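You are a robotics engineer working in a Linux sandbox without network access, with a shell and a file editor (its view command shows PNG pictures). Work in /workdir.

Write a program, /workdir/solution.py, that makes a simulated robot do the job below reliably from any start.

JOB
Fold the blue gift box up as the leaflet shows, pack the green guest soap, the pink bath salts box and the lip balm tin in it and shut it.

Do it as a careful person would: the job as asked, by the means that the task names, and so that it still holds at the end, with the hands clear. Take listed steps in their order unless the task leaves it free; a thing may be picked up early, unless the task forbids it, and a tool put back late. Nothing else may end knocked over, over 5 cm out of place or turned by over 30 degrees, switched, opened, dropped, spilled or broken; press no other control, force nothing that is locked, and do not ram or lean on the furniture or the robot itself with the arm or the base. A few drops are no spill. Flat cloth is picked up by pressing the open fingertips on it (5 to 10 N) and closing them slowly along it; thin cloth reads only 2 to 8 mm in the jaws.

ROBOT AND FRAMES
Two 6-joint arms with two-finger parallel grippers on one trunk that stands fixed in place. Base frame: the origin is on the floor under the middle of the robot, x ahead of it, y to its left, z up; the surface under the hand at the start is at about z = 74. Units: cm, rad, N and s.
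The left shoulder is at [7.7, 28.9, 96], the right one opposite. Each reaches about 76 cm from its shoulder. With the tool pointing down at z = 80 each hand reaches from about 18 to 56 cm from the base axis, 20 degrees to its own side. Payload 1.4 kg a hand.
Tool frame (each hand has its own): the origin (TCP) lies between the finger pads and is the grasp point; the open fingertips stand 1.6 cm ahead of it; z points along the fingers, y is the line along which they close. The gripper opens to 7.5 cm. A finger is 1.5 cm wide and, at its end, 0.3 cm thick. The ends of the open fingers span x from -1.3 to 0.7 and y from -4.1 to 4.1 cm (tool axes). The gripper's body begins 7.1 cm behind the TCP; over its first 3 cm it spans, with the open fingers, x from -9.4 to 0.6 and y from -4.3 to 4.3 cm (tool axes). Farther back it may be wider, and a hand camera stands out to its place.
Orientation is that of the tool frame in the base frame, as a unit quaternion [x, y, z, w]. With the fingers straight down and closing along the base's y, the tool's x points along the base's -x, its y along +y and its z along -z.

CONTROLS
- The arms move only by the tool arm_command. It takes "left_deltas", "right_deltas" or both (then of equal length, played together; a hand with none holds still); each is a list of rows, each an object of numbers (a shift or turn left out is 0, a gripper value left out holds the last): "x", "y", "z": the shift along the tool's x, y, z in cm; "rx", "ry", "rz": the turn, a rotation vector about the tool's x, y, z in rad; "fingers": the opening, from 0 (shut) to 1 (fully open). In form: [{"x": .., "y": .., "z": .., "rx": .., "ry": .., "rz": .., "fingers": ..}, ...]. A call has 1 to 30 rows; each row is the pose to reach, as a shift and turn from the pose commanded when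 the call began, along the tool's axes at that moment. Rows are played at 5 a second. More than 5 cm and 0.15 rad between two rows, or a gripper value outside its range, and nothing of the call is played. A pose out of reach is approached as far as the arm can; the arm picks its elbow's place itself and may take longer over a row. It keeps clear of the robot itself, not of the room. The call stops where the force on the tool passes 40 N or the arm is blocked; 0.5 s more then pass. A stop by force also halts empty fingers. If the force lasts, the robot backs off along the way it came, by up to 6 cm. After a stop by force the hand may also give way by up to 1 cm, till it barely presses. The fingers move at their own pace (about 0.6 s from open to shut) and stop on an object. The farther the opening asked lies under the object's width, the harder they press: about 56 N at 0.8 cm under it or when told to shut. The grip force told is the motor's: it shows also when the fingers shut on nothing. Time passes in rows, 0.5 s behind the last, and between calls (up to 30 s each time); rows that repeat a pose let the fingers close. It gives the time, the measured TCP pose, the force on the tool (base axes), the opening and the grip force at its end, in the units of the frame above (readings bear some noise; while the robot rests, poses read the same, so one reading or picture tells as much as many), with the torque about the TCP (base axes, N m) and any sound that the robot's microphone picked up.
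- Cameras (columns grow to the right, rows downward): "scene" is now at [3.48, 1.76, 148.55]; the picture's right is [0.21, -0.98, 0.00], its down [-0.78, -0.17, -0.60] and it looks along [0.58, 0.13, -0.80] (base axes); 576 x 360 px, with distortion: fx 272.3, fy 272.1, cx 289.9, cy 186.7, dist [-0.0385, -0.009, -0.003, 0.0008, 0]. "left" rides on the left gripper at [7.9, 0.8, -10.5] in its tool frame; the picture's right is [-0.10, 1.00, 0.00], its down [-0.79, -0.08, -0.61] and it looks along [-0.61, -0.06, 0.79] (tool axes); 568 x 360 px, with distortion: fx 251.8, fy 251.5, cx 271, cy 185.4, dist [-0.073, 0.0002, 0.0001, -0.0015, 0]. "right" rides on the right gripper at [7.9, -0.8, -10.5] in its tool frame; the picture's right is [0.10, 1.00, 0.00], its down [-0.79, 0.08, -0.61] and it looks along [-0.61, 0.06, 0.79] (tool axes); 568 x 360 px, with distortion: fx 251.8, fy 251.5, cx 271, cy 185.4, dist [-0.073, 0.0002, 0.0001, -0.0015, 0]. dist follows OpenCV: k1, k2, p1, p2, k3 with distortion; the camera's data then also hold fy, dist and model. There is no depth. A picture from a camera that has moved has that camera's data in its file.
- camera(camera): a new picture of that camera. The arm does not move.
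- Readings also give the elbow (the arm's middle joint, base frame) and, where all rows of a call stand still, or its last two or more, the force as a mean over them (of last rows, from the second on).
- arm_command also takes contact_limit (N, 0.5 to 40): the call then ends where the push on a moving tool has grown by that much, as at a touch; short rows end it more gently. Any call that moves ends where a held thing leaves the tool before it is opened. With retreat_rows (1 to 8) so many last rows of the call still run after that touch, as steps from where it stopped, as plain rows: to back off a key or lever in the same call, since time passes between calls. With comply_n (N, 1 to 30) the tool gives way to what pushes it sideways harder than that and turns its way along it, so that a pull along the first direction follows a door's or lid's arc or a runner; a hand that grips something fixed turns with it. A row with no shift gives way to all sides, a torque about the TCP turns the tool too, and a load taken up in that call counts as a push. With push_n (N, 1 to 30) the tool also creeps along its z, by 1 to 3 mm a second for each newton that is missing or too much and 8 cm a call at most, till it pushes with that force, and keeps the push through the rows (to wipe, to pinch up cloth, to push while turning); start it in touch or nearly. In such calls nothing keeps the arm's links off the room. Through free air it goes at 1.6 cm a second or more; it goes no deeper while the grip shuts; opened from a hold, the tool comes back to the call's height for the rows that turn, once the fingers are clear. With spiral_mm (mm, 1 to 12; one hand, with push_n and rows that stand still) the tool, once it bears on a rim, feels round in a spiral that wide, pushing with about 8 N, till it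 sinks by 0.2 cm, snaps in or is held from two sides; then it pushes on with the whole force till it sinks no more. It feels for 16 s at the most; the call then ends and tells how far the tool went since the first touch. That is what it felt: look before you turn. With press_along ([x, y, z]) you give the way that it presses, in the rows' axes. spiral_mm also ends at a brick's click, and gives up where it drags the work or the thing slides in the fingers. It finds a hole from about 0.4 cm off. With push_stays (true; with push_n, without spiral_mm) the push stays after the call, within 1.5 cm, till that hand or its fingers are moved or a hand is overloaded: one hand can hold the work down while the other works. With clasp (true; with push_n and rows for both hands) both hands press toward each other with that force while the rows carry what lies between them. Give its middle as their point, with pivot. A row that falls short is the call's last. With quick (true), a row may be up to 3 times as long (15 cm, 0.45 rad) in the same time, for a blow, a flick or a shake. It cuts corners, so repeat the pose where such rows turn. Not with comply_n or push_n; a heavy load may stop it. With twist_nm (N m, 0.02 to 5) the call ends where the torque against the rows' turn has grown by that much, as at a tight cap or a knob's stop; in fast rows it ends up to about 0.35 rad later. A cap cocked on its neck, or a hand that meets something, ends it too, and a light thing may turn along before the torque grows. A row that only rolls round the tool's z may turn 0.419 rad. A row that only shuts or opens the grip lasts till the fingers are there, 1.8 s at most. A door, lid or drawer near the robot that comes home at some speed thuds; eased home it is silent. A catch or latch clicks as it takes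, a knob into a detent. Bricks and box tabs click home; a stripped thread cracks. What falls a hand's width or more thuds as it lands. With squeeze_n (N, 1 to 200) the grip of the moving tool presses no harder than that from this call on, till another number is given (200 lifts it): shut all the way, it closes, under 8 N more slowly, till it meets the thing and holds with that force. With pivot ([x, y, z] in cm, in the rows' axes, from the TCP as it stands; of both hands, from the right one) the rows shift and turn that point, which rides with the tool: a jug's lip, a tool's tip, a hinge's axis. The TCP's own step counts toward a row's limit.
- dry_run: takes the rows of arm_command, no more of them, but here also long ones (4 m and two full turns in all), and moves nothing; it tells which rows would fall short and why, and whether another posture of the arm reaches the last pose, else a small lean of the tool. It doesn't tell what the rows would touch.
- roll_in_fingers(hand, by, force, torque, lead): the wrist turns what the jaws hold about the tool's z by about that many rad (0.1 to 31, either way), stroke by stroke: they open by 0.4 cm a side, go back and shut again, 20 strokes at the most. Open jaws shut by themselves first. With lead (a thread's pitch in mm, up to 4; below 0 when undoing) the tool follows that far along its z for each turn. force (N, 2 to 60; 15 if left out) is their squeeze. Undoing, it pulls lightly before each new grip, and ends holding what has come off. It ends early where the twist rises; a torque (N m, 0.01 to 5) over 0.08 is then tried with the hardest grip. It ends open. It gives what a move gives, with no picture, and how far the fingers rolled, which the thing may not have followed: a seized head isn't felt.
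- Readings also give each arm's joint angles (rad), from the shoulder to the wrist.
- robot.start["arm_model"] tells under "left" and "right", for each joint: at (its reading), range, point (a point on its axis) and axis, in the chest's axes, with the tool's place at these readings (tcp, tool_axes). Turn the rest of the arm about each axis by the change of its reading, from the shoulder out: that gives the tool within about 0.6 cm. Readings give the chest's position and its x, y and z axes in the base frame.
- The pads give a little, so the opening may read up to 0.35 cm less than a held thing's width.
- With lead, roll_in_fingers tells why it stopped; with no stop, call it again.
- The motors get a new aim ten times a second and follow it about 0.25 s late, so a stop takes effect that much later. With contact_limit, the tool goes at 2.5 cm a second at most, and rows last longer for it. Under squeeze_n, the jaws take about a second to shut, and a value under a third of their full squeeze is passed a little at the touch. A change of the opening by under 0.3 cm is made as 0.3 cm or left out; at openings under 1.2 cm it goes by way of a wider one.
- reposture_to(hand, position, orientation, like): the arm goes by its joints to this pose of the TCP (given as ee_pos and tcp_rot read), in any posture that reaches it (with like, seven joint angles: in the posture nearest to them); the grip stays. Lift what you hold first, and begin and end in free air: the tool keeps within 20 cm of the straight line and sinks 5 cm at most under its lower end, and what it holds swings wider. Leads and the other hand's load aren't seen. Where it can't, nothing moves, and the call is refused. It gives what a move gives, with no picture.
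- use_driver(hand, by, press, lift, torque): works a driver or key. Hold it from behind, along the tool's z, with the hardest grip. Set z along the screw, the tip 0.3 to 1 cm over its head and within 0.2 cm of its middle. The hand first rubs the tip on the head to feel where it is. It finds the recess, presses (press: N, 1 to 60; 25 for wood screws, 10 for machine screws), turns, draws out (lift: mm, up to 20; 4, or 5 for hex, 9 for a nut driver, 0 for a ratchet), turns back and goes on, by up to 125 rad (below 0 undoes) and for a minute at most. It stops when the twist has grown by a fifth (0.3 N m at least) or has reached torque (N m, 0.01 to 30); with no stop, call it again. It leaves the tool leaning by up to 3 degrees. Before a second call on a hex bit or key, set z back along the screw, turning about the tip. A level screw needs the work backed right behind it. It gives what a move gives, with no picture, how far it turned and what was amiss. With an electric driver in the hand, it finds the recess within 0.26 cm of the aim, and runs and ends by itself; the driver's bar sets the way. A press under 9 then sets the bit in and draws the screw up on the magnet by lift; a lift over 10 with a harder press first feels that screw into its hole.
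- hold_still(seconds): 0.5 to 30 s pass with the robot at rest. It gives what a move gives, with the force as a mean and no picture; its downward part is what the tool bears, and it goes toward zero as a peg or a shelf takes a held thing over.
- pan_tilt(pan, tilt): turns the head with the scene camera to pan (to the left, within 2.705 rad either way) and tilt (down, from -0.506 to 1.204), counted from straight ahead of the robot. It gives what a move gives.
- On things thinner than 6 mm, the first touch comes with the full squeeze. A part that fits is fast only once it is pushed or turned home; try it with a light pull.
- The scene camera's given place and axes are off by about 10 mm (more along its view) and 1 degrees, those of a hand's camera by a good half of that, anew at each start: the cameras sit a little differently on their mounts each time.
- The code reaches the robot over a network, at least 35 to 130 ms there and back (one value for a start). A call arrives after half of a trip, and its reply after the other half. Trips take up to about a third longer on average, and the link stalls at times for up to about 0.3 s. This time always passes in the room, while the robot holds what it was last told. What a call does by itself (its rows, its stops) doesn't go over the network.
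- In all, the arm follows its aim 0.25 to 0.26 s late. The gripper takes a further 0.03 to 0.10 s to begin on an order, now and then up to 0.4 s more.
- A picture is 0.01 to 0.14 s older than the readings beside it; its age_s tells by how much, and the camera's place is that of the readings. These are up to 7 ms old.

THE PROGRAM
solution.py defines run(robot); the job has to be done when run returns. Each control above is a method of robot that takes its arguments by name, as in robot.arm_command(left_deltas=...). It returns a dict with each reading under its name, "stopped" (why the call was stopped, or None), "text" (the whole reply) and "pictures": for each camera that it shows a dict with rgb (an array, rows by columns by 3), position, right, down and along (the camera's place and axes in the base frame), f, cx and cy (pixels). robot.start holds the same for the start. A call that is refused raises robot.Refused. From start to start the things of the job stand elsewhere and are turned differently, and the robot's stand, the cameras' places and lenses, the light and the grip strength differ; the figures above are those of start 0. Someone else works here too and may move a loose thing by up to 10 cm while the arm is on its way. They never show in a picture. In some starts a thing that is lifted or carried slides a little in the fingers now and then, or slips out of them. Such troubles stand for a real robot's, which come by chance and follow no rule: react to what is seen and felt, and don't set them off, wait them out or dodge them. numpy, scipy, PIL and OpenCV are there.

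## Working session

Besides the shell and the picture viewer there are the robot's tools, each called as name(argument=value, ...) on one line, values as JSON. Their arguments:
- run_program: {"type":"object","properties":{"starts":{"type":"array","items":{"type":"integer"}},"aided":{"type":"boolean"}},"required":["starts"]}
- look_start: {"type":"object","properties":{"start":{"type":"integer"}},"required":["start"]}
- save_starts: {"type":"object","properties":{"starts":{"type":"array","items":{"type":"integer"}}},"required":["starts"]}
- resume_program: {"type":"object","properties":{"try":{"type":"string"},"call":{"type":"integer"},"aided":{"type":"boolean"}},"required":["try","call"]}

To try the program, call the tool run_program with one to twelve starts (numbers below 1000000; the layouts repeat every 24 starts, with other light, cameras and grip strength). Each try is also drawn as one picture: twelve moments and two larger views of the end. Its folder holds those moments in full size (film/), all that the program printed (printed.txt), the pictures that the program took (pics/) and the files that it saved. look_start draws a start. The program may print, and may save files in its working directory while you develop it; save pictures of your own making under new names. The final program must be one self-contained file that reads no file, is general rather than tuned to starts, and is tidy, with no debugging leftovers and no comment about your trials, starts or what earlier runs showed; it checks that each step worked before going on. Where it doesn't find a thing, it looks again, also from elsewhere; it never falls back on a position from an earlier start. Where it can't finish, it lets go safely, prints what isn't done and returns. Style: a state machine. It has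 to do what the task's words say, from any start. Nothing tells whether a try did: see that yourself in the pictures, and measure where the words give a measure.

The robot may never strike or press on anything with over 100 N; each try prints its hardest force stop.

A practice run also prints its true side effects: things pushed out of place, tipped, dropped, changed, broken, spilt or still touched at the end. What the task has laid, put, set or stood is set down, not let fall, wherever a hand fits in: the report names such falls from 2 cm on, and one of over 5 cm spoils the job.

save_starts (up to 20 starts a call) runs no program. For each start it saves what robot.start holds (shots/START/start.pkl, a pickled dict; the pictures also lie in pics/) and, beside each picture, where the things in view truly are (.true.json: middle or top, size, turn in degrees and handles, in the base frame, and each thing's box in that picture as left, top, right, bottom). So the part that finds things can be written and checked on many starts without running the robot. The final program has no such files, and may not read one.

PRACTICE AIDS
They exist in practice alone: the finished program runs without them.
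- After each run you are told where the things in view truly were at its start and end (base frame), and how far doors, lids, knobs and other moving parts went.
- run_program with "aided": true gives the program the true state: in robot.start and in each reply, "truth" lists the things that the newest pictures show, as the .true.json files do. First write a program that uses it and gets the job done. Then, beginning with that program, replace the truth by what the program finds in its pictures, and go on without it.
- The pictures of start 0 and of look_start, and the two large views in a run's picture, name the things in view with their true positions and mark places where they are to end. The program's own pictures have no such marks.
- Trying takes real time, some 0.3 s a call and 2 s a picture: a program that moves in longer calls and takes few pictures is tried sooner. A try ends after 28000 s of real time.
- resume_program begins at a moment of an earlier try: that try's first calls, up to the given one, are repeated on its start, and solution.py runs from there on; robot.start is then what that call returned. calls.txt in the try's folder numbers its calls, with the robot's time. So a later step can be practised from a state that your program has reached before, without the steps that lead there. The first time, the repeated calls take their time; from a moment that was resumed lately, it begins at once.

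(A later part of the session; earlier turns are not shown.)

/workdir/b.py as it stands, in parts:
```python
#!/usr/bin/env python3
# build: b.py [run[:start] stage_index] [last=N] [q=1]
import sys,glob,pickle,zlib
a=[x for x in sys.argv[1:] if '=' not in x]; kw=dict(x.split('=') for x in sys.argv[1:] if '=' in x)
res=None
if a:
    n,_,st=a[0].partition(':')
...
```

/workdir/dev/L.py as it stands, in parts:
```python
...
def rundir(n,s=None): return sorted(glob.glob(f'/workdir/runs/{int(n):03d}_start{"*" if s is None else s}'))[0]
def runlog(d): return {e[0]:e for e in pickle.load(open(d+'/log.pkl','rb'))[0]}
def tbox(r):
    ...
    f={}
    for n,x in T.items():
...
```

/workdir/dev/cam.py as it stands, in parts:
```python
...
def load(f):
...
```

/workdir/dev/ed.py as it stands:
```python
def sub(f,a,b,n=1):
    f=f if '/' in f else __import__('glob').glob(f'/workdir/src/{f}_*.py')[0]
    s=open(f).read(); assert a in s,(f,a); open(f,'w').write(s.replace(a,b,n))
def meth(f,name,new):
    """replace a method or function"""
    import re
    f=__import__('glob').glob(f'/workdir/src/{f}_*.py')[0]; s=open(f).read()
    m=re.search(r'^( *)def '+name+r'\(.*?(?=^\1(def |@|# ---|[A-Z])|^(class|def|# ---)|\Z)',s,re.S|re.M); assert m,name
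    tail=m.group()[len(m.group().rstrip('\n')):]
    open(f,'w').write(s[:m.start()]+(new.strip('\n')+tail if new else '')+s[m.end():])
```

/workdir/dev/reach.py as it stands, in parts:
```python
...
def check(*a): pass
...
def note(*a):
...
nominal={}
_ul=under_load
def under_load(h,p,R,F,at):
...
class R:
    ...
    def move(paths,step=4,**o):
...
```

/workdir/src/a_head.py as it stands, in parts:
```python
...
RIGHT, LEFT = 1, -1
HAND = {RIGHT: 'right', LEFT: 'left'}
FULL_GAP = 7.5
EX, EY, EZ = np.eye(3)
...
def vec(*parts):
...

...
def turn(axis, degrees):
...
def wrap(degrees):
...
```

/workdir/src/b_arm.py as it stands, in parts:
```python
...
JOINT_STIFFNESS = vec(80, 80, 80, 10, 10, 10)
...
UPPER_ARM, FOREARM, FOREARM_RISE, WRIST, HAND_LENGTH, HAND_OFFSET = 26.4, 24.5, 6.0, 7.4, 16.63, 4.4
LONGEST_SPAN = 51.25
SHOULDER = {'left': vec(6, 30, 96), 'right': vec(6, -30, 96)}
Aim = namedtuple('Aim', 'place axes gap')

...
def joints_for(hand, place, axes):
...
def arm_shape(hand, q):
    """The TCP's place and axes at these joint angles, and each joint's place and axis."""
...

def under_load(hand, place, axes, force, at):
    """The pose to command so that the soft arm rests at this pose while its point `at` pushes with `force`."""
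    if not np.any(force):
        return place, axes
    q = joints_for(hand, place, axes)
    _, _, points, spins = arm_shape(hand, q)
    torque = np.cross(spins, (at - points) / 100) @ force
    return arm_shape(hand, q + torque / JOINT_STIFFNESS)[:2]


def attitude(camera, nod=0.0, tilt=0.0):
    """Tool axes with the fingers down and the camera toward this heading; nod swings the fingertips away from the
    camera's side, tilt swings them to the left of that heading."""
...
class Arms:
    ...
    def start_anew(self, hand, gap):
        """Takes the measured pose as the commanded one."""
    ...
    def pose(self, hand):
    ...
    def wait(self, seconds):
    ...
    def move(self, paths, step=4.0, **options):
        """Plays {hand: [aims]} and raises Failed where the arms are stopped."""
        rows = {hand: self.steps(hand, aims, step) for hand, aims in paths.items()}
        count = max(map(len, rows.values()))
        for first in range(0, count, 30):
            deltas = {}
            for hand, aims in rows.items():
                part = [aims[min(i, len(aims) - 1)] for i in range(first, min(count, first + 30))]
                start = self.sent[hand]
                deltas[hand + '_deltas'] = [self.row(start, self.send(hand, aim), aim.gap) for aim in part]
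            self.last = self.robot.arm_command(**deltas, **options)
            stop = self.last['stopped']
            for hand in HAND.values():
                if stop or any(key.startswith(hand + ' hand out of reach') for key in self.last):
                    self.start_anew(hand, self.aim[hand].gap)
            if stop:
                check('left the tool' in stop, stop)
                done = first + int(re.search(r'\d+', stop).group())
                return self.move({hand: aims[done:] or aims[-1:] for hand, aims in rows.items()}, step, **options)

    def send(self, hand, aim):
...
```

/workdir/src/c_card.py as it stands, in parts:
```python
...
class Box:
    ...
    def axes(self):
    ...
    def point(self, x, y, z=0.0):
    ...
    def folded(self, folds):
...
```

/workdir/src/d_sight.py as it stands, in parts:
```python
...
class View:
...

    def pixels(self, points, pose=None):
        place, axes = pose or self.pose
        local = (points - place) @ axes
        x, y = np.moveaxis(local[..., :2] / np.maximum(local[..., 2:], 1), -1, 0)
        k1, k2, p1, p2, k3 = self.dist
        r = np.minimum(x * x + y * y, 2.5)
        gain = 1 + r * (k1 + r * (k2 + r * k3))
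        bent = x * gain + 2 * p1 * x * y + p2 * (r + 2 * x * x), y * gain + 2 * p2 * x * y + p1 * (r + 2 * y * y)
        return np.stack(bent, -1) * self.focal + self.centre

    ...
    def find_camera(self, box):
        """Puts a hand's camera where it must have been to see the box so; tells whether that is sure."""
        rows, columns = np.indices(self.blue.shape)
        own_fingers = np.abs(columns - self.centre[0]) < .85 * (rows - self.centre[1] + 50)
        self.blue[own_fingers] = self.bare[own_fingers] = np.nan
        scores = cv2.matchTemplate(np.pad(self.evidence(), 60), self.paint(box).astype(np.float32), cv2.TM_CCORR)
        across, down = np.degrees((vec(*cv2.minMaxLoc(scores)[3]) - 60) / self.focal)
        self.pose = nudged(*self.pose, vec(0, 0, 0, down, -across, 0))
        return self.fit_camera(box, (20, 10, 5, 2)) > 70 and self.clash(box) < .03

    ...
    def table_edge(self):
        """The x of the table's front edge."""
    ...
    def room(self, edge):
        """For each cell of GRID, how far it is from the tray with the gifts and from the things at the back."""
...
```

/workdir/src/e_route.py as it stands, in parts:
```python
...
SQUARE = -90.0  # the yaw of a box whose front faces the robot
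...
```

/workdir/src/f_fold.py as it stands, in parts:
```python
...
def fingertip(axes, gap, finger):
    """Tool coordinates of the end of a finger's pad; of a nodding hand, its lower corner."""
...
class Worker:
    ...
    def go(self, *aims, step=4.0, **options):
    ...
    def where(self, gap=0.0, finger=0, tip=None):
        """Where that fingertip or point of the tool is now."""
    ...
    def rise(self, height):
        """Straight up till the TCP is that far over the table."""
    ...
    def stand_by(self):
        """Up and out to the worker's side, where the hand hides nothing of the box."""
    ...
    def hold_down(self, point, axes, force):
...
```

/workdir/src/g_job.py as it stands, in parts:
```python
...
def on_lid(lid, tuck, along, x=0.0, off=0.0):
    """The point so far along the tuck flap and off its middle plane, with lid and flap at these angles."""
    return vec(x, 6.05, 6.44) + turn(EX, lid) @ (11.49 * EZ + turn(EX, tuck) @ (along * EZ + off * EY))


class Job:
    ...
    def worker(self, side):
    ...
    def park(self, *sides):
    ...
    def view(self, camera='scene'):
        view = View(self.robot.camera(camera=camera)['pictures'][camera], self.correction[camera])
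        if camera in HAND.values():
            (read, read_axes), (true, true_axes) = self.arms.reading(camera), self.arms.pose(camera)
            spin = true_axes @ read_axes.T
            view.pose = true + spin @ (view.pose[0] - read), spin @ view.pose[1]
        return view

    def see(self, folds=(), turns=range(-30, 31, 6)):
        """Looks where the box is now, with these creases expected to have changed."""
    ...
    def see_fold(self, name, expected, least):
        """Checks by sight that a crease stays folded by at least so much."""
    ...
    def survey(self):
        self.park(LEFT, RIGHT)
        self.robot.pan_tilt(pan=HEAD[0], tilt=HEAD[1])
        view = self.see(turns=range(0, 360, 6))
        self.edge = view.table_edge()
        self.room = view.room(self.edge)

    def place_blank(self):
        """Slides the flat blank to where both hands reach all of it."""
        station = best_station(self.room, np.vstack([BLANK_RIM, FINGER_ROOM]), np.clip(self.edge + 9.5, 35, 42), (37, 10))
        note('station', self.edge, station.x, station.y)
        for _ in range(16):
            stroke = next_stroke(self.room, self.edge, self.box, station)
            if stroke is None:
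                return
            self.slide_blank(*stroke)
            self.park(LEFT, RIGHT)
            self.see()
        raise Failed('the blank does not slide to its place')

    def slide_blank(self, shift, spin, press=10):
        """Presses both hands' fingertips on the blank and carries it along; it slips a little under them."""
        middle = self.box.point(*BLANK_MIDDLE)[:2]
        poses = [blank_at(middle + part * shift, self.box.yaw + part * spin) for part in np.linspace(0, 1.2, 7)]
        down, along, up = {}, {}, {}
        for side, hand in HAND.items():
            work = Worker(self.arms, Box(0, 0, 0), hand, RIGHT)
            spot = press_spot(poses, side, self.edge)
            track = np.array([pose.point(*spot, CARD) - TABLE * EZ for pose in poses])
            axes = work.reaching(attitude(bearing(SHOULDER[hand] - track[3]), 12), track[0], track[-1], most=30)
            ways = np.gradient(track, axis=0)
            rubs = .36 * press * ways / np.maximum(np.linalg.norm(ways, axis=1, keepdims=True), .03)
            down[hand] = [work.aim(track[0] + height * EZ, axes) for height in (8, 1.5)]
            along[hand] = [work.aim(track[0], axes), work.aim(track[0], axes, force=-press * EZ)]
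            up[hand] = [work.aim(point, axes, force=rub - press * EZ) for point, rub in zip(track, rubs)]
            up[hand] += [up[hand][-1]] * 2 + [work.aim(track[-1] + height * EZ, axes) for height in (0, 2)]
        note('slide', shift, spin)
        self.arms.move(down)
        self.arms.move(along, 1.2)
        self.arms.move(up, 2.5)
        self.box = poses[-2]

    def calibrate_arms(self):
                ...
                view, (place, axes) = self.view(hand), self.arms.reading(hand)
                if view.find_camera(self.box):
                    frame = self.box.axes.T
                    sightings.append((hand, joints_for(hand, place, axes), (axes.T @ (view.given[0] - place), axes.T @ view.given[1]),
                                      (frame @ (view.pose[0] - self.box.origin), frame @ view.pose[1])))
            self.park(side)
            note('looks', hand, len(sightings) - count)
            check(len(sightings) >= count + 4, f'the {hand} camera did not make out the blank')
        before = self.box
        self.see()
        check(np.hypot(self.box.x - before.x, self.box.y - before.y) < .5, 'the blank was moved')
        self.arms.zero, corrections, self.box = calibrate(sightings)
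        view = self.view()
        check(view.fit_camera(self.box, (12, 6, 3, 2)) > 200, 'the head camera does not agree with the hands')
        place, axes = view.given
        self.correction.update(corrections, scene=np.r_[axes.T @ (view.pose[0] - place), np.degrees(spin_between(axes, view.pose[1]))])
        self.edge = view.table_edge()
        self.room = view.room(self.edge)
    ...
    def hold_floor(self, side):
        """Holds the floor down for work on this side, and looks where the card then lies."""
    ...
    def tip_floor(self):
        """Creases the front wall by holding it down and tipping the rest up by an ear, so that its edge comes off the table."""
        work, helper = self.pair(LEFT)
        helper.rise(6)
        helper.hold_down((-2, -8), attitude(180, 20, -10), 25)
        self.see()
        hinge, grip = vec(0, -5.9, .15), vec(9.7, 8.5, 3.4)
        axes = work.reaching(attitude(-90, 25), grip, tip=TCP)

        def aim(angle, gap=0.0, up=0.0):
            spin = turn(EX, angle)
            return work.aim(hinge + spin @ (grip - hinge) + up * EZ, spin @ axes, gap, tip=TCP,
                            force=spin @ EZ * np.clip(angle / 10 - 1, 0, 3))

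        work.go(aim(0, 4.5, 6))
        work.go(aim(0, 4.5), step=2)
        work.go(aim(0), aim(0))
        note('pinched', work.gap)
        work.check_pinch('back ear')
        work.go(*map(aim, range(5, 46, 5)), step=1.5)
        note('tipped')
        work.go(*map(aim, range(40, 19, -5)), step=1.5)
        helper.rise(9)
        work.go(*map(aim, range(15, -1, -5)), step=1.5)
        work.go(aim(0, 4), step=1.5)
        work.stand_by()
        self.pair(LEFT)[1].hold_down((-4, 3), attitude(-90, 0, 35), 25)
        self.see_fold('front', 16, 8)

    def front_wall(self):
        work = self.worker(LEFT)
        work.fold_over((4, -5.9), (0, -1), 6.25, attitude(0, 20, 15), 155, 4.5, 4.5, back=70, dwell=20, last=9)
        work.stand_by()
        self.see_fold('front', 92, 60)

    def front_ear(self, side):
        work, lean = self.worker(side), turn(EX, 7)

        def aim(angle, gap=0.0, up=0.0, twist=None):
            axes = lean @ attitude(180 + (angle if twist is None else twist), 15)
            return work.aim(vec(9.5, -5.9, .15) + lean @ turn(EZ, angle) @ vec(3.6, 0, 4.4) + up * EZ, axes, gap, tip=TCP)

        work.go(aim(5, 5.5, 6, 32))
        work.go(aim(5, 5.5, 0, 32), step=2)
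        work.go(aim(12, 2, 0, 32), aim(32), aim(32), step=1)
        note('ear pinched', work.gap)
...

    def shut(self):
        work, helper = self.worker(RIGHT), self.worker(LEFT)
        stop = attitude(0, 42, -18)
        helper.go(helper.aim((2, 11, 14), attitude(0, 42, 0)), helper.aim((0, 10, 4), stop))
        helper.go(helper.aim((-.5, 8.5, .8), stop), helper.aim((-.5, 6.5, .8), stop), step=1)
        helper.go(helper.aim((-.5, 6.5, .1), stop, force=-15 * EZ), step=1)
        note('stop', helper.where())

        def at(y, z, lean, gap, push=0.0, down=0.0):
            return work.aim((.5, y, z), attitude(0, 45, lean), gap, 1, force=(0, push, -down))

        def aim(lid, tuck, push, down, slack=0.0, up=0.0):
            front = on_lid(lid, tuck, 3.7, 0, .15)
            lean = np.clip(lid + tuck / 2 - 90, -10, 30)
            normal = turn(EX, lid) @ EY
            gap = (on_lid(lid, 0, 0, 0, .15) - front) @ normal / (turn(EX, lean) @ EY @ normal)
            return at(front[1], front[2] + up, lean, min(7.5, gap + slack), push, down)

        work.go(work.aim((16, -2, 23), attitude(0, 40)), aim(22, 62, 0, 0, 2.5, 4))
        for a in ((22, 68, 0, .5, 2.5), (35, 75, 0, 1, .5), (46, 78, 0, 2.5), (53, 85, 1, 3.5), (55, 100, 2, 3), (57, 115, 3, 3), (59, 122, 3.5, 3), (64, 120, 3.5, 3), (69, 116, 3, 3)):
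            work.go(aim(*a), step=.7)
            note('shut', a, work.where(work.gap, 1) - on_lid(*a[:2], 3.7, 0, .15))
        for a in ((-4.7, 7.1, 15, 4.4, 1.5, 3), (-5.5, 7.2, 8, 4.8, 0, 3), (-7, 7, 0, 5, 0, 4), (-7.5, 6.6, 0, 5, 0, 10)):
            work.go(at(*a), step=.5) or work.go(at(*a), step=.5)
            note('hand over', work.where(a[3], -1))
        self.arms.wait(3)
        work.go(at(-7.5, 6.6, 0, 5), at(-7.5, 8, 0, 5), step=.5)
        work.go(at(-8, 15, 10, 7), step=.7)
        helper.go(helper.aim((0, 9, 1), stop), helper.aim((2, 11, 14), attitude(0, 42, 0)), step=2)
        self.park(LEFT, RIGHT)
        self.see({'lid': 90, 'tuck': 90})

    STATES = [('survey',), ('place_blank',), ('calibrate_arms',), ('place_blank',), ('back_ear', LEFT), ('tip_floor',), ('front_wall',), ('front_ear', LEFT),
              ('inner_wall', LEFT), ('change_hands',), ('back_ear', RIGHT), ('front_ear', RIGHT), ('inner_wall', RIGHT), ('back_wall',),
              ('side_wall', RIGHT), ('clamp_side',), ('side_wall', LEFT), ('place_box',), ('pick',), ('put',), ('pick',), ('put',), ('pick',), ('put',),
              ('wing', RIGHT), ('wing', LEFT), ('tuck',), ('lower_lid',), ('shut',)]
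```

```bash
cd /workdir && cat > dev/sh.py <<'EOF'
"""sh.py RUN:S a b : finger tips in the true box frame (calibrated), forces, lid and tuck"""
exec(open('/workdir/dev/L.py').read())
import zlib
n,_,s=sys.argv[1].partition(':'); d=rundir(n,s or None); L=runlog(d); M=pickle.load(open(d+'/log.pkl','rb'))[1]
zero=pickle.loads(zlib.decompress(M[max(M)]))[2][3]; keys=(sys.argv[4] if len(sys.argv)>4 else 'lid,tuck,back,front').split(','); F={}
for c,e in L.items():
    r=e[3]; t=[t for t in r.get('truth',[]) if t['name']=='blue gift box']
    if t: b=tbox(r); F.update(b.folds); tilt=t[0]['tilt']
    if int(sys.argv[2])<=c<=int(sys.argv[3]) and 'left_ee_pos' in r:
        out=[]
        for h in ('left','right'):
            p,R=arm_shape(h,joints_for(h,np.array(r[h+'_ee_pos']),Rotation.from_quat(r[h+'_tcp_rot']).as_matrix())+zero[h])[:2]; g=r[h+'_finger_gap']
            out+=[h[0],(b.axes.T@(p+R@fingertip(R,g,1 if h=='right' else 0)-b.origin)).round(1),'F',(b.axes.T@r[h+'_wrist_force']).round(0),g]
        print(c,*out,(b.x,b.y,b.yaw,tilt),*[round(F.get(k,0)) for k in keys])
EOF
python3 dev/sh.py 67:1 399 414; python3 dev/sh.py 66 377 400; python3 dev/sh.py 67:1 272 275 | cut -c1-120
```

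```text
399 l [0.2 9.1 3.6] F [-1. -2.  1.] 0.0 r [ 42.8 -17.3  23.4] F [ 1. -1. -0.] 0.0 (37.8, 10.3, -84.0, 0) 18 61 91 91
400 l [0.5 5.8 0.7] F [ 1.  2. -1.] 0.0 r [ 42.9 -17.1  23.4] F [ 0. -0. -0.] 0.0 (37.6, 10.3, -84.0, 0) 18 61 91 91
401 l [ 0.1  6.  -0.4] F [-2.  1. 20.] 0.0 r [ 42.6 -17.7  23.4] F [-0. -1.  0.] 0.0 (37.5, 10.3, -83.0, 0) 18 61 91 91
402 l [ 0.1  5.9 -0.4] F [-1.  1. 16.] 0.0 r [ 0.3 -2.5 20.9] F [-1.  3.  1.] 6.47 (37.5, 10.3, -83.0, 0) 18 61 91 91
403 l [ 0.1  5.9 -0.4] F [-1.  1. 16.] 0.0 r [ 0.3 -2.9 16.6] F [-2.  4.  1.] 6.5 (37.5, 10.3, -83.0, 0) 26 74 91 91
404 l [ 0.1  5.9 -0.4] F [-0.  1. 16.] 0.0 r [ 0.2 -5.1 14.5] F [1. 1. 2.] 5.59 (37.5, 10.3, -83.0, 0) 35 82 91 91
405 l [ 0.1  5.9 -0.4] F [-1.  0. 16.] 0.0 r [ 0.2 -6.4 12.7] F [0. 1. 3.] 5.93 (37.5, 10.3, -83.0, 0) 44 82 91 91
406 l [ 0.1  5.9 -0.4] F [-1.  1. 16.] 0.0 r [ 0.3 -6.9 10.4] F [ 0. -1.  4.] 5.54 (37.5, 10.3, -83.0, 0) 56 85 91 91
407 l [ 0.   5.3 -0.4] F [-0.  2. 17.] 0.0 r [ 0.4 -7.   8.8] F [-1.  1.  2.] 5.15 (38.2, 10.2, -82.0, 0) 65 88 91 91
408 l [ 0.   5.2 -0.4] F [ 0.  2. 16.] 0.0 r [ 0.5 -6.8  7.9] F [ 1. -5.  3.] 4.24 (38.3, 10.2, -82.0, 0) 71 93 91 91
409 l [0.4 5.1 0.3] F [-1. -1. -0.] 0.0 r [ 0.1 -7.4  7.6] F [-1. -1.  1.] 3.72 (38.3, 10.2, -82.0, 0) 75 82 91 91
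410 l [0.3 5.  0. ] F [-0.  1.  2.] 0.0 r [ 0.4 -6.9  7.1] F [ 2. -7.  5.] 3.72 (38.9, 10.1, -79.0, 0) 76 88 91 91
411 l [0.3 5.  0.1] F [-1.  2.  2.] 0.0 r [ 0.2 -7.1  6.6] F [ 1. -7.  5.] 4.16 (39.0, 10.1, -79.0, 0) 78 86 91 91
412 l [0.3 5.1 0. ] F [-1.  2.  3.] 0.0 r [ 0.  -7.2  6.2] F [ 5. -9.  8.] 4.5 (39.0, 10.1, -79.0, 0) 78 85 91 91
413 l [0.4 5.  0.1] F [0. 1. 1.] 0.0 r [-0.2 -7.1  6.6] F [ 1. -5.  3.] 4.5 (39.1, 10.2, -79.0, 0) 82 79 91 91
414 l [0.4 5.  0.1] F [-1. -0. -0.] 0.0 r [-0.2 -7.1  6.6] F [-0. -4.  4.] 4.5 (39.1, 10.2, -79.0, 0) 82 78 91 91
377 l [-1.8  9.6  3.9] F [-1. -4.  0.] 0.0 r [ 43.9 -17.9  22.3] F [ 1. -1.  0.] 0.0 (39.7, 10.7, -87.0, 0) 18 61 91 90
378 l [-1.9  6.2  0.7] F [-1.  2. -0.] 0.0 r [ 43.9 -17.9  22.3] F [-1.  0. -1.] 0.0 (39.7, 10.7, -87.0, 0) 18 61 91 90
379 l [-2.3  6.4 -0.3] F [-0. -2. 15.] 0.0 r [ 43.6 -18.6  22.4] F [-0. -0.  1.] 0.0 (39.6, 10.7, -86.0, 0) 18 61 91 90
380 l [-2.3  6.4 -0.3] F [ 0. -1. 14.] 0.0 r [ 0.6 -2.2 21.6] F [ 1. -2. -0.] 6.48 (39.6, 10.7, -86.0, 0) 18 61 91 90
381 l [-2.3  6.4 -0.2] F [-0. -1. 15.] 0.0 r [ 0.6 -2.3 16.8] F [-1.  2.  2.] 6.48 (39.6, 10.7, -86.0, 0) 22 75 91 90
383 l [-2.3  6.4 -0.2] F [ 0. -0. 15.] 0.0 r [ 0.5 -4.6 14.9] F [-1.  1.  1.] 5.6 (39.6, 10.7, -86.0, 0) 31 81 91 90
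385 l [-2.3  6.4 -0.2] F [-1.  0. 16.] 0.0 r [ 0.5 -5.9 12.6] F [-1.  1.  2.] 5.92 (39.6, 10.7, -86.0, 0) 42 85 91 90
387 l [-2.4  6.4 -0.3] F [ 0. -1. 16.] 0.0 r [ 0.6 -6.3 10.4] F [-0. -0.  3.] 5.56 (39.6, 10.6, -86.0, 0) 52 92 91 90
389 l [-2.3  5.8 -0.3] F [-0.  1. 15.] 0.0 r [ 0.6 -6.3  9.2] F [-2. -1.  1.] 4.92 (40.3, 10.6, -85.0, 0) 59 97 91 90
391 l [-2.2  5.6 -0.3] F [-0.  1. 15.] 0.0 r [ 0.7 -5.8  8.4] F [ 0. -3.  1.] 4.12 (40.5, 10.6, -84.0, 0) 64 108 91 90
393 l [-2.2  5.4 -0.3] F [-1. -1. 15.] 0.0 r [ 0.7 -5.7  7.8] F [-0. -3.  2.] 3.84 (40.8, 10.5, -82.0, 0) 67 112 91 90
395 l [-2.2  5.4 -0.3] F [-0.  0. 16.] 0.0 r [ 0.6 -6.   7.1] F [ 1. -4.  4.] 4.18 (40.9, 10.4, -81.0, 0) 70 110 91 90
397 l [-2.1  5.3 -0.3] F [-0. -1. 16.] 0.0 r [ 0.6 -6.4  6. ] F [-1. -2.  1.] 4.7 (40.9, 10.5, -81.0, 0) 76 103 91 90
399 l [-2.1  5.3 -0.3] F [-1. -0. 15.] 0.0 r [ 0.4 -6.6  6.5] F [ 2. -2.  3.] 4.34 (40.9, 10.5, -81.0, 0) 81 98 91 90
400 l [-2.1  5.3 -0.3] F [-1.  0. 16.] 0.0 r [ 0.4 -6.6  6.5] F [ 1. -2.  3.] 4.34 (40.9, 10.5, -81.0, 0) 81 98 91 90
272 l [-9.7 -1.7  3. ] F [-10.  -1.   6.] 4.08 r [9.3 1.4 2. ] F [ 0. -1. 19.] 0.88 (41.3, 14.7, -93.0, 0) -2 0 88 88
273 l [-8.7 -2.1  1.4] F [ 0. -1.  0.] 2.86 r [9.  1.8 2.9] F [ 1. -1.  0.] 0.86 (42.0, 14.7, -94.0, 1) -2 0 88 88
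274 l [-8.5 -2.2  1.2] F [-3.  2.  4.] 2.86 r [9.  1.9 2.7] F [ 1. -0.  1.] 0.86 (41.7, 14.5, -94.0, 0) -2 0 88 88
275 l [-9.9 -2.2  1.3] F [1. 2. 3.] 0.86 r [9.  1.9 2.7] F [ 1. -0.  3.] 0.86 (41.5, 14.8, -93.0, 0) -2 0 87 87
```

```bash
cd /workdir && python3 - <<'EOF'
exec(open('/workdir/dev/ed.py').read())
meth('b','under_load','''
def under_load(hand, place, axes, force, at):
    """The pose to command so that the soft arm rests at this pose while its point `at` pushes with `force`, or with
    less where the arm would give way too far."""
    if not np.any(force):
        return place, axes
    q = joints_for(hand, place, axes)
    _, _, points, spins = arm_shape(hand, q)
    bend = np.cross(spins, (at - points) / 100) @ force / JOINT_STIFFNESS
    give = np.linalg.norm(arm_shape(hand, q + bend)[0] - place)
    return arm_shape(hand, q + bend * min(1, MOST_GIVE / give))[:2]
''')
sub('b',"LONGEST_SPAN = 51.25\n","LONGEST_SPAN = 51.25\nMOST_GIVE = 14.0  # an arm that trails its command much farther counts as blocked\n")
sub('b',"""            stop = self.last['stopped']
            for hand in HAND.values():
                if stop or any(key.startswith(hand + ' hand out of reach') for key in self.last):
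                    self.start_anew(hand, self.aim[hand].gap)
            if stop:
                check('left the tool' in stop, stop)
                done = first + int(re.search(r'\\d+', stop).group())
                return self.move({hand: aims[done:] or aims[-1:] for hand, aims in rows.items()}, step, **options)
""","""            stop, held = self.last['stopped'], {hand: [aim] for hand, aim in self.aim.items() if hand not in rows}
            for hand in HAND.values():
                if stop or any(key.startswith(hand + ' hand out of reach') for key in self.last):
                    self.start_anew(hand, self.aim[hand].gap)
            if stop:
                check('left the tool' in stop, stop)
                if held:
                    self.move(held, 2)
                done = first + int(re.search(r'\\d+', stop).group())
                return self.move({hand: aims[done:] or aims[-1:] for hand, aims in rows.items()}, step, **options)
""")
sub('d',"""        rows, columns = np.indices(self.blue.shape)
        own_fingers = np.abs(columns - self.centre[0]) < .85 * (rows - self.centre[1] + 50)
        self.blue[own_fingers] = self.bare[own_fingers] = np.nan
""","")
sub('d',"""    def pixels(self, points""",'''    def hide_fingers(self):
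        """Leaves out the part of a hand camera's picture that its own shut fingers fill."""
        rows, columns = np.indices(self.blue.shape)
        fingers = np.abs(columns - self.centre[0]) < .85 * (rows - self.centre[1] + 50)
        self.blue[fingers] = self.bare[fingers] = np.nan

    def pixels(self, points''')
sub('g',"""            view.pose = true + spin @ (view.pose[0] - read), spin @ view.pose[1]
""","""            view.pose = true + spin @ (view.pose[0] - read), spin @ view.pose[1]
            view.hide_fingers()
""")
sub('g',"""        self.edge = view.table_edge()
        self.room = view.room(self.edge)
        note('calibrated'""","""        self.edge += self.box.x - before.x
        self.room = view.room(self.edge)
        note('calibrated'""")
sub('g',"before = self.box\n        self.see()","before = self.box.folded({})\n        self.see()")
sub('g',"np.clip(self.edge + 9.5, 35, 42), (37, 10))","np.clip(self.edge + 11.5, 36, 46), (37, 10))")
sub('g',"helper.hold_down((-2, -8), attitude(180, 20, -10), 25)","check(self.box.point(0, -8)[0] > self.edge + 1.5, 'the front wall lies over the edge of the table')\n        helper.hold_down((-2, -8), attitude(180, 20, -10), 25)")
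sub('g',"helper.rise(9)","helper.rise(6)")
sub('g',"""        self.see_fold('front', 92, 60)
""","""        self.see_fold('front', 92, 60)

    def draw_in(self):
        \"\"\"Once the front wall stands, a blank that had to lie far off can come nearer to the table's edge.\"\"\"
        shift = max(self.edge + 8, 39) - self.box.x
        if shift < -1.5:
            self.worker(RIGHT).stand_by()
            self.slide_blank(vec(shift, 0), wrap(SQUARE - self.box.yaw))
            self.worker(LEFT).stand_by()
            self.see()
            self.hold_floor(LEFT)
""")
sub('g',"        self.box = poses[-2]\n","        self.box = poses[-2].folded(self.box.folds)\n")
sub('g',"('front_wall',), ","('front_wall',), ('draw_in',), ")
sub('g',"('lower_lid',), ('shut',)]","('lower_lid',), ('shut',), ('inspect',)]")
meth('g','shut','''
    def shut(self):
        """With the left fingers behind the box, the right hand bends the flap in and lowers the lid over it."""
        work, helper = self.worker(RIGHT), self.worker(LEFT)
        stop = attitude(0, 42, -18)
        helper.go(helper.aim((2, 11, 14), attitude(0, 42, 0)), helper.aim((0, 10, 4), stop))
        helper.go(helper.aim((-.5, 8.5, .8), stop), helper.aim((-.5, 6.4, .8), stop), step=1)
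        helper.go(helper.aim((-.5, 6.4, .1), stop, force=-15 * EZ), step=1)
        note('stop', helper.where())
        self.box.x, self.box.y = self.box.point(0, helper.where()[1] - 5.9)[:2]

        def at(y, z, lean, gap, push=0.0, down=0.0):
            return work.aim((.5, y, z), attitude(0, 45, lean), gap, 1, force=(0, push, -down))

        def straddle(lid, tuck, push, down, slack, shift=(0, 0)):
            """One finger's pad on the flap, the other one on the lid."""
            front, lean = on_lid(lid, tuck, 3.7, 0, .15), np.clip(lid + tuck / 2 - 90, -10, 30)
            normal = turn(EX, lid) @ EY
            gap = (on_lid(lid, 0, 0, 0, .15) - front) @ normal / (turn(EX, lean) @ EY @ normal)
            return at(*front[1:] + shift, lean, min(FULL_GAP, gap + slack), push, down)

        lid, tuck = self.box.folds['lid'], self.box.folds['tuck']
        work.go(work.aim((16, -2, 23), attitude(0, 40)), straddle(lid + 4, tuck, 0, 0, 2.5, (-.5, 4)))
        work.go(straddle(lid + 4, tuck + 6, 0, .5, 2.5, (-.3, 0)), step=1)
        shift = np.zeros(2)
        for least, tuck, push, down, slack in ((35, 76, .3, 1, 1), (44, 84, .8, 1.5, .5), (49, 95, 2, 2, .3), (51, 106, 3, 2, .3), (52, 116, 3.7, 2, .2),
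                                               (53, 120, 4, 2, .1), (54, 120, 4, 2, .1), (60, 120, 4, 2, .1), (66, 117, 3.7, 2, .1), (71, 112, 3, 2, .1)):
            angle = max(least, min(lid, 54))
            work.go(straddle(angle, tuck, push, down, slack, shift), step=.7)
            miss = (on_lid(angle, tuck, 3.7, 0, .15) - work.where(work.gap, 1))[1:]
            shift = np.clip(shift + .7 * miss * (tuck > 90), -1.5, 1.5)
            note('shut', angle, tuck, miss)
        for y, z, *rest in ((-4.9, 7.1, 15, 4.4, 1.5, 3), (-5.7, 7.2, 8, 4.8, 0, 3), (-7.2, 7, 0, 5, 0, 4), (-7.7, 6.6, 0, 5, 0, 10)):
            work.go(*2 * [at(y, z, *rest)], step=.5)
            note('hand over', work.where(rest[1], -1))
        self.arms.wait(3)
        work.go(at(-7.7, 6.6, 0, 5), at(-7.7, 8, 0, 5), step=.5)
        work.go(at(-8, 15, 10, 7), step=1.5)
        helper.go(helper.aim((-.5, 6.4, .5), stop), helper.aim((0, 9, 1), stop), helper.aim((2, 11, 14), attitude(0, 42, 0)), step=2)
        self.park(LEFT)

    def inspect(self):
        """Looks at the lid from the side."""
        work = self.worker(RIGHT)
        work.go(work.aim((20, -6, 20), attitude(0, 30)), work.aim((17, 0, 8), attitude(0, 15)))
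        self.see({'lid': 90, 'tuck': 90})
        view = self.view('right')
        self.park(RIGHT)
        self.see()
''')
EOF
./b.py 67:1 28 first=29
```

```text
resume 067_start1 call 398
```

resume_program(try="067_start1", call=398, aided=true)

```text
start 1: the program ran to its end; ended at 950 s after 31 calls; force stops 0; side effects: none; picture: runs/068_start1/film.png
truly, at the start (base frame, cm): blue gift box middle [42.7, 20.6, 74.1], turned -27.0 degrees; green guest soap middle [36.6, -16.6, 75.4], turned 37.0 degrees; blue gift box inside top [42.8, 21.0, 74.3], turned -27.0 degrees; pink bath salts box middle [41.3, -22.8, 75.4], turned 37.0 degrees; lip balm tin middle [46.1, -29.1, 75.3], turned 37.0 degrees; blue gift box left front ear middle [27.8, 18.1, 74.1], turned to -0.0 degrees (shut 90.0, open 0.0); blue gift box front wall middle [38.6, 12.5, 74.1], turned to 0.0 degrees (shut 90.0, open 0.0); blue gift box left outer wall middle [31.0, 26.4, 74.1], turned to -0.0 degrees (shut 90.0, open 0.0); wooden gift tray middle [41.3, -22.8, 74.5], turned 37.0 degrees; blue gift box left wall top middle [27.9, 28.0, 74.1], turned to -0.0 degrees (shut 90.0, open 0.0); blue gift box left inner wall middle [24.9, 29.5, 74.1], turned to 0.0 degrees (shut 90.0, open 0.0); blue gift box right front ear middle [49.5, 7.2, 74.1], turned to -0.0 degrees (shut 90.0, open 0.0); blue gift box left back ear middle [35.8, 34.0, 74.1], turned to 0.0 degrees (shut 90.0, open 0.0); blue gift box back wall middle [46.7, 28.7, 74.1], turned to -0.0 degrees (shut 90.0, open 0.0); blue gift box right outer wall middle [54.3, 14.8, 74.1], turned to -0.0 degrees (shut 90.0, open 0.0); blue gift box right wall top middle [57.4, 13.2, 74.1], turned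 to 0.0 degrees (shut 90.0, open 0.0)
truly, at the end (base frame, cm): blue gift box middle [35.1, 10.2, 74.1], turned -83.0 degrees; green guest soap middle [35.5, 16.1, 75.3], turned 8.0 degrees; blue gift box inside top [35.5, 10.3, 74.3], turned -83.0 degrees; pink bath salts box middle [36.4, 10.3, 75.3], turned 10.0 degrees; lip balm tin middle [36.5, 4.3, 75.2], turned 48.0 degrees; blue gift box left lid wing middle [34.6, 18.9, 83.9], turned to 90.1 degrees (shut 90.0, open 0.0); blue gift box left wall top middle [34.0, 19.7, 80.5], turned to 84.8 degrees (shut 90.0, open 0.0); blue gift box left front ear middle [30.8, 19.3, 77.1], turned to 89.5 degrees (shut 90.0, open 0.0); blue gift box left outer wall middle [33.9, 20.0, 77.3], turned to 89.6 degrees (shut 90.0, open 0.0); blue gift box left inner wall middle [34.0, 19.3, 77.4], turned to 94.5 degrees (shut 90.0, open 0.0); wooden gift tray middle [41.0, -23.1, 74.5], turned 39.0 degrees; blue gift box left back ear middle [37.2, 20.1, 77.1], turned to 89.5 degrees (shut 90.0, open 0.0); blue gift box tuck flap middle [31.8, 9.8, 88.7], turned to 79.8 degrees (shut 90.0, open 0.0); blue gift box lid middle [37.6, 10.5, 85.2], turned to 33.5 degrees (shut 90.0, open 0.0); blue gift box front wall middle [29.3, 9.5, 77.3], turned to 90.6 degrees (shut 90.0, open 0.0); blue gift box back wall middle [40.9, 10.9, 77.3], turned to 91.1 degrees (shut 90.0, open 0.0)
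truly, parts that move: blue gift box left front ear turns from 90 (shut) to 0 (open) degrees: -0 at the start, -26 to 140.1 on the way, 89.5 at the end; blue gift box front wall turns from 90 (shut) to 0 (open) degrees: 0 at the start, 0 to 145.7 on the way, 90.6 at the end; blue gift box left outer wall turns from 90 (shut) to 0 (open) degrees: -0 at the start, -0 to 90.4 on the way, 89.6 at the end; blue gift box left wall top turns from 90 (shut) to 0 (open) degrees: -0 at the start, -0 to 157 on the way, 84.8 at the end; blue gift box left inner wall turns from 90 (shut) to 0 (open) degrees: 0 at the start, -1.6 to 108.1 on the way, 94.5 at the end; blue gift box right front ear turns from 90 (shut) to 0 (open) degrees: -0 at the start, -26 to 141.4 on the way, 89.5 at the end; blue gift box left back ear turns from 90 (shut) to 0 (open) degrees: 0 at the start, 0 to 159.9 on the way, 89.5 at the end; blue gift box back wall turns from 90 (shut) to 0 (open) degrees: -0 at the start, -0.6 to 91.8 on the way, 91.1 at the end
## 29 shut call 398
401 stop [-0.14  6.08 -0.38] back=91 Lbe=90 Rbe=90 lid=18 Lin=95 Rin=90 Lout=90 Rout=90 Ltop=85 Rtop=89 front=91 (37.4, 10.3, -83.0, 0)
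404 shut 35 76 [0.84 0.14] tuck=83 lid=34 Rwing=88 Lwing=90 
405 shut 44 84 [0.91 0.16] tuck=89 lid=45 
406 shut 49 95 [0.73 0.28] tuck=97 lid=51 
407 shut 51 106 [0.46 0.32] tuck=109 lid=54 (38.0, 10.4, -82.0, 0)
408 shut 52 116 [0.2  0.21] tuck=122 
409 shut 53 120 [-0.11  0.1 ] tuck=129 
410 shut 54 120 [-0.3   0.06] lid=52 
411 shut 60 120 [-0.73 -0.4 ] tuck=134 Rfe=90 
412 shut 66 117 [-0.94 -0.76]  
413 shut 71 112 [-0.79 -0.98] tuck=131 lid=56 
414 hand over [0.42 0.64 9.49] tuck=138 
415 hand over [0.24 0.42 9.34] tuck=134 
416 hand over [0.17 0.59 9.48]  
417 hand over [0.16 0.22 8.92]  
## 30 inspect call 423
425 seen 74 0.03 err(-0.5 0.5 0.3) lid=34 tuck=80 (35.1, 10.2, -83.0, 0)
429 seen 140 0.0 err(-0.6 0.8 0.1) Lfe=90 
ALL DONE
```

```bash
cd /workdir && python3 dev/sh.py 68 404 421 "lid,tuck,back,right wing,left wing,right wall top,left wall top" | cut -c1-4,42-
```

```text
404 0 r [ 0.3 -4.9 14.5] F [0. 0. 2.] 6.19 (37.5, 10.3, -83.0, 0) 34 83 91 88 90 89 85
405 0 r [ 0.3 -5.9 12.4] F [-1.  2.  3.] 6.21 (37.5, 10.3, -83.0, 0) 45 89 91 88 90 89 85
406 0 r [ 0.5 -6.  10.8] F [ 1. -3.  2.] 5.54 (37.8, 10.4, -83.0, 0) 51 97 91 88 90 89 85
407 0 r [ 0.4 -5.5 10. ] F [-1. -2.  2.] 4.99 (38.0, 10.4, -82.0, 0) 54 109 91 88 90 89 85
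408 0 r [ 0.5 -4.7  9.7] F [-1. -2.  3.] 4.45 (38.0, 10.4, -82.0, 0) 53 122 91 88 90 89 85
409 0 r [ 0.5 -4.2  9.6] F [-1. -3.  1.] 4.06 (38.0, 10.4, -82.0, 0) 52 129 91 88 90 89 85
410 0 r [ 0.6 -4.1  9.5] F [-1. -2.  2.] 4.06 (38.0, 10.4, -82.0, 0) 52 131 91 88 90 89 85
411 0 r [ 0.6 -3.9  8.9] F [-1. -2.  2.] 4.06 (38.0, 10.4, -82.0, 0) 52 134 91 88 90 89 85
412 0 r [ 0.5 -4.   8.2] F [-0. -1.  3.] 4.5 (38.0, 10.4, -82.0, 0) 53 133 91 88 90 89 85
413 0 r [ 0.2 -4.6  7.5] F [-1.  1.  4.] 4.84 (38.0, 10.4, -82.0, 0) 56 131 91 88 90 89 85
414 0 r [ 0.2 -4.   8.2] F [ 1. -0.  5.] 4.45 (37.8, 10.5, -82.0, 0) 56 138 91 88 90 89 85
415 0 r [ 0.  -4.7  8.4] F [ 1. -1.  5.] 4.84 (37.8, 10.5, -82.0, 0) 57 134 91 88 90 89 85
416 0 r [-0.1 -4.7  8.9] F [3. 1. 9.] 4.86 (37.8, 10.5, -82.0, 0) 54 134 91 88 90 89 85
417 0 r [-0.  -5.1  8.2] F [ 5. -2. 16.] 4.94 (37.8, 10.5, -82.0, 0) 57 134 91 88 90 89 85
418 0 r [-0.1 -5.1  8.2] F [ 4. -1. 16.] 4.94 (37.8, 10.5, -82.0, 0) 57 134 91 88 90 89 85
419 0 r [-0.1 -4.9  9.5] F [1. 1. 2.] 5.15 (36.7, 10.8, -84.0, 0) 52 127 91 88 90 89 85
420 0 r [ 0.5 -6.2 14.7] F [-1.  2. -1.] 7.05 (35.1, 10.2, -83.0, 0) 34 80 91 88 90 89 85
421 0 r [ 0.5 -6.1 14.7] F [-0.  0. -0.] 7.05 (35.1, 10.2, -83.0, 0) 34 80 91 88 90 89 85
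```

View /workdir/runs/068_start1/film.png

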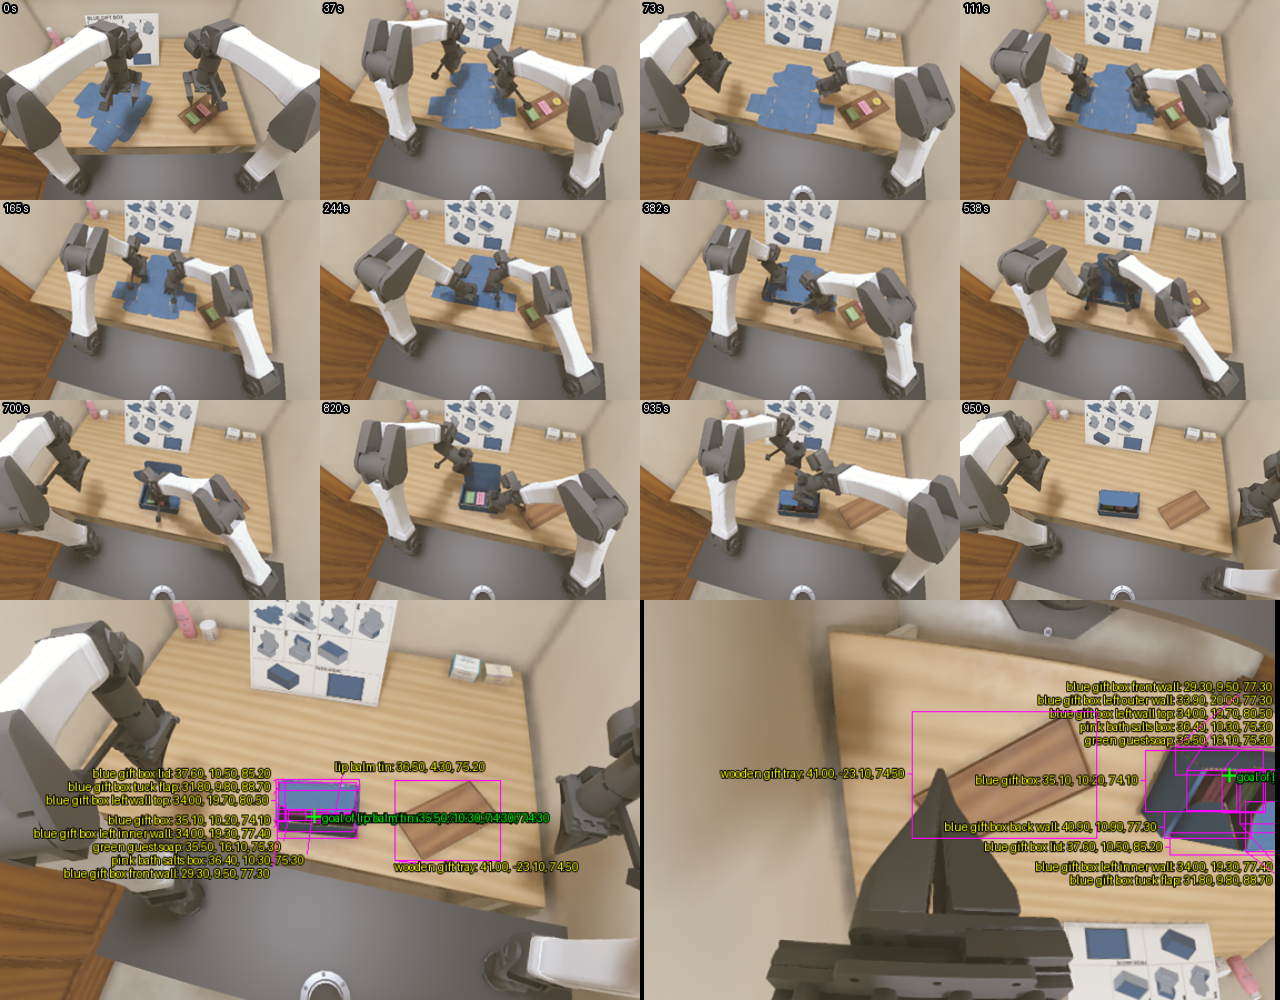

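```bash
cd /workdir && grep -h "calibrated\|put \|## 2[4-9]" -A1 runs/067_start1/notes.txt runs/062_start0/notes.txt | grep "err" | cut -c1-70; python3 - <<'EOF'
exec(open('/workdir/dev/ed.py').read())
sub('g',"vec(x, 6.05, 6.44)","vec(x, 5.8, 6.44)")
meth('g','shut','''
    def shut(self):
        """With the left fingers behind the box, the right hand bends the flap in and lowers the lid over it."""
        work, helper = self.worker(RIGHT), self.worker(LEFT)
        stop = attitude(0, 42, -18)
        helper.go(helper.aim((2, 11, 14), attitude(0, 42, 0)), helper.aim((0, 10, 4), stop))
        helper.go(helper.aim((-.5, 8.5, .8), stop), helper.aim((-.5, 6.4, .8), stop), step=1)
        helper.go(helper.aim((-.5, 6.4, .1), stop, force=-15 * EZ), step=1)
        note('stop', helper.where())
        self.box.x, self.box.y = self.box.point(0, helper.where()[1] - 6.1)[:2]

        def straddle(lid, tuck, push, down, slack, shift=(0, 0)):
            """One finger's pad on the flap, the other one on the lid."""
            front, lean = on_lid(lid, tuck, 3.7, .5, .15), np.clip(lid + tuck / 2 - 90, -10, 32)
            normal = turn(EX, lid) @ EY
            gap = (on_lid(lid, 0, 0, .5, .15) - front) @ normal / (turn(EX, lean) @ EY @ normal)
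            return work.aim(front + (0, *shift), attitude(0, 45, lean), min(FULL_GAP, gap + slack), 1, (0, push, -down))

        def press(y, z, lean, down):
            """The rear finger alone on the lid."""
            return work.aim((.5, y, z), attitude(0, 45, lean), 7, -1, -down * EZ)

        lid, tuck = self.box.folds['lid'], self.box.folds['tuck']
        work.go(work.aim((16, -2, 23), attitude(0, 40)), straddle(lid + 4, tuck, 0, 0, 2.5, (-.5, 4)))
        work.go(straddle(lid + 4, tuck + 6, 0, .5, 2.5, (-.3, 0)), step=1)
        shift = np.zeros(2)
        for least, tuck, push, down, slack in ((35, 76, .3, 1, 1), (44, 84, .8, 1.5, .5), (49, 95, 2, 2, .2), (52, 106, 3, 2, 0), (53, 114, 3.7, 2, 0),
                                               (55, 117, 4, 2.5, 0), (61, 117, 4, 3, 0), (67, 116, 3.7, 3, 0), (72, 112, 3, 3, 0)):
            angle = max(least, min(lid, 54))
            work.go(straddle(angle, tuck, push, down, slack, shift), step=.7)
            miss = (on_lid(angle, tuck, 3.7, 0, .15) - work.where(work.gap, 1))[1:]
            shift = np.clip(shift + .6 * miss * (tuck > 90), -1.5, 1.5)
            note('shut', angle, tuck, miss, work.where(work.gap, -1))
        work.go(press(-1.4, 8.6, 22, 4), step=.7)
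        note('over', work.where(7, -1))
        work.go(press(-2.2, 7.5, 12, 4), press(-2.6, 6.5, 8, 10), step=.5)
        self.arms.wait(3)
        note('pressed', work.where(7, -1))
        work.go(press(-2.6, 6.5, 8, 0), press(-2.6, 8, 8, 0), step=.5)
        work.go(press(-1, 17, 10, 0), step=1.5)
        helper.go(helper.aim((-.5, 6.4, .5), stop), helper.aim((0, 9, 1), stop), helper.aim((2, 11, 14), attitude(0, 42, 0)), step=2)
        self.park(LEFT)
''')
EOF
./b.py 67:1 28 first=29; python3 - <<'EOF'
import os; os.chdir('/workdir'); os.system('./m.py 68 2 0.9 right; ls runs/068_start1/pics | tail -4')
EOF
```

```text
58 calibrated err(-1.0 0.2 -0.0) [ 0.6  0.2  0.5  2.   1.5 -4.1] [ 0.1
298 seen 225 0.0 err(-0.5 0.2 0.5)  
316 seen 246 0.0 err(-0.5 0.3 0.1)  
334 seen 225 0.0 err(-0.6 0.2 0.4)  
44 calibrated err(-0.8 -0.4 -0.1) [ 0.4 -0.5  1.3  0.1  0.9  1.5] [-0.
resume 067_start1 call 398
1 (1036, 324)
481_right.json
481_right.png
484_scene.json
484_scene.png
```

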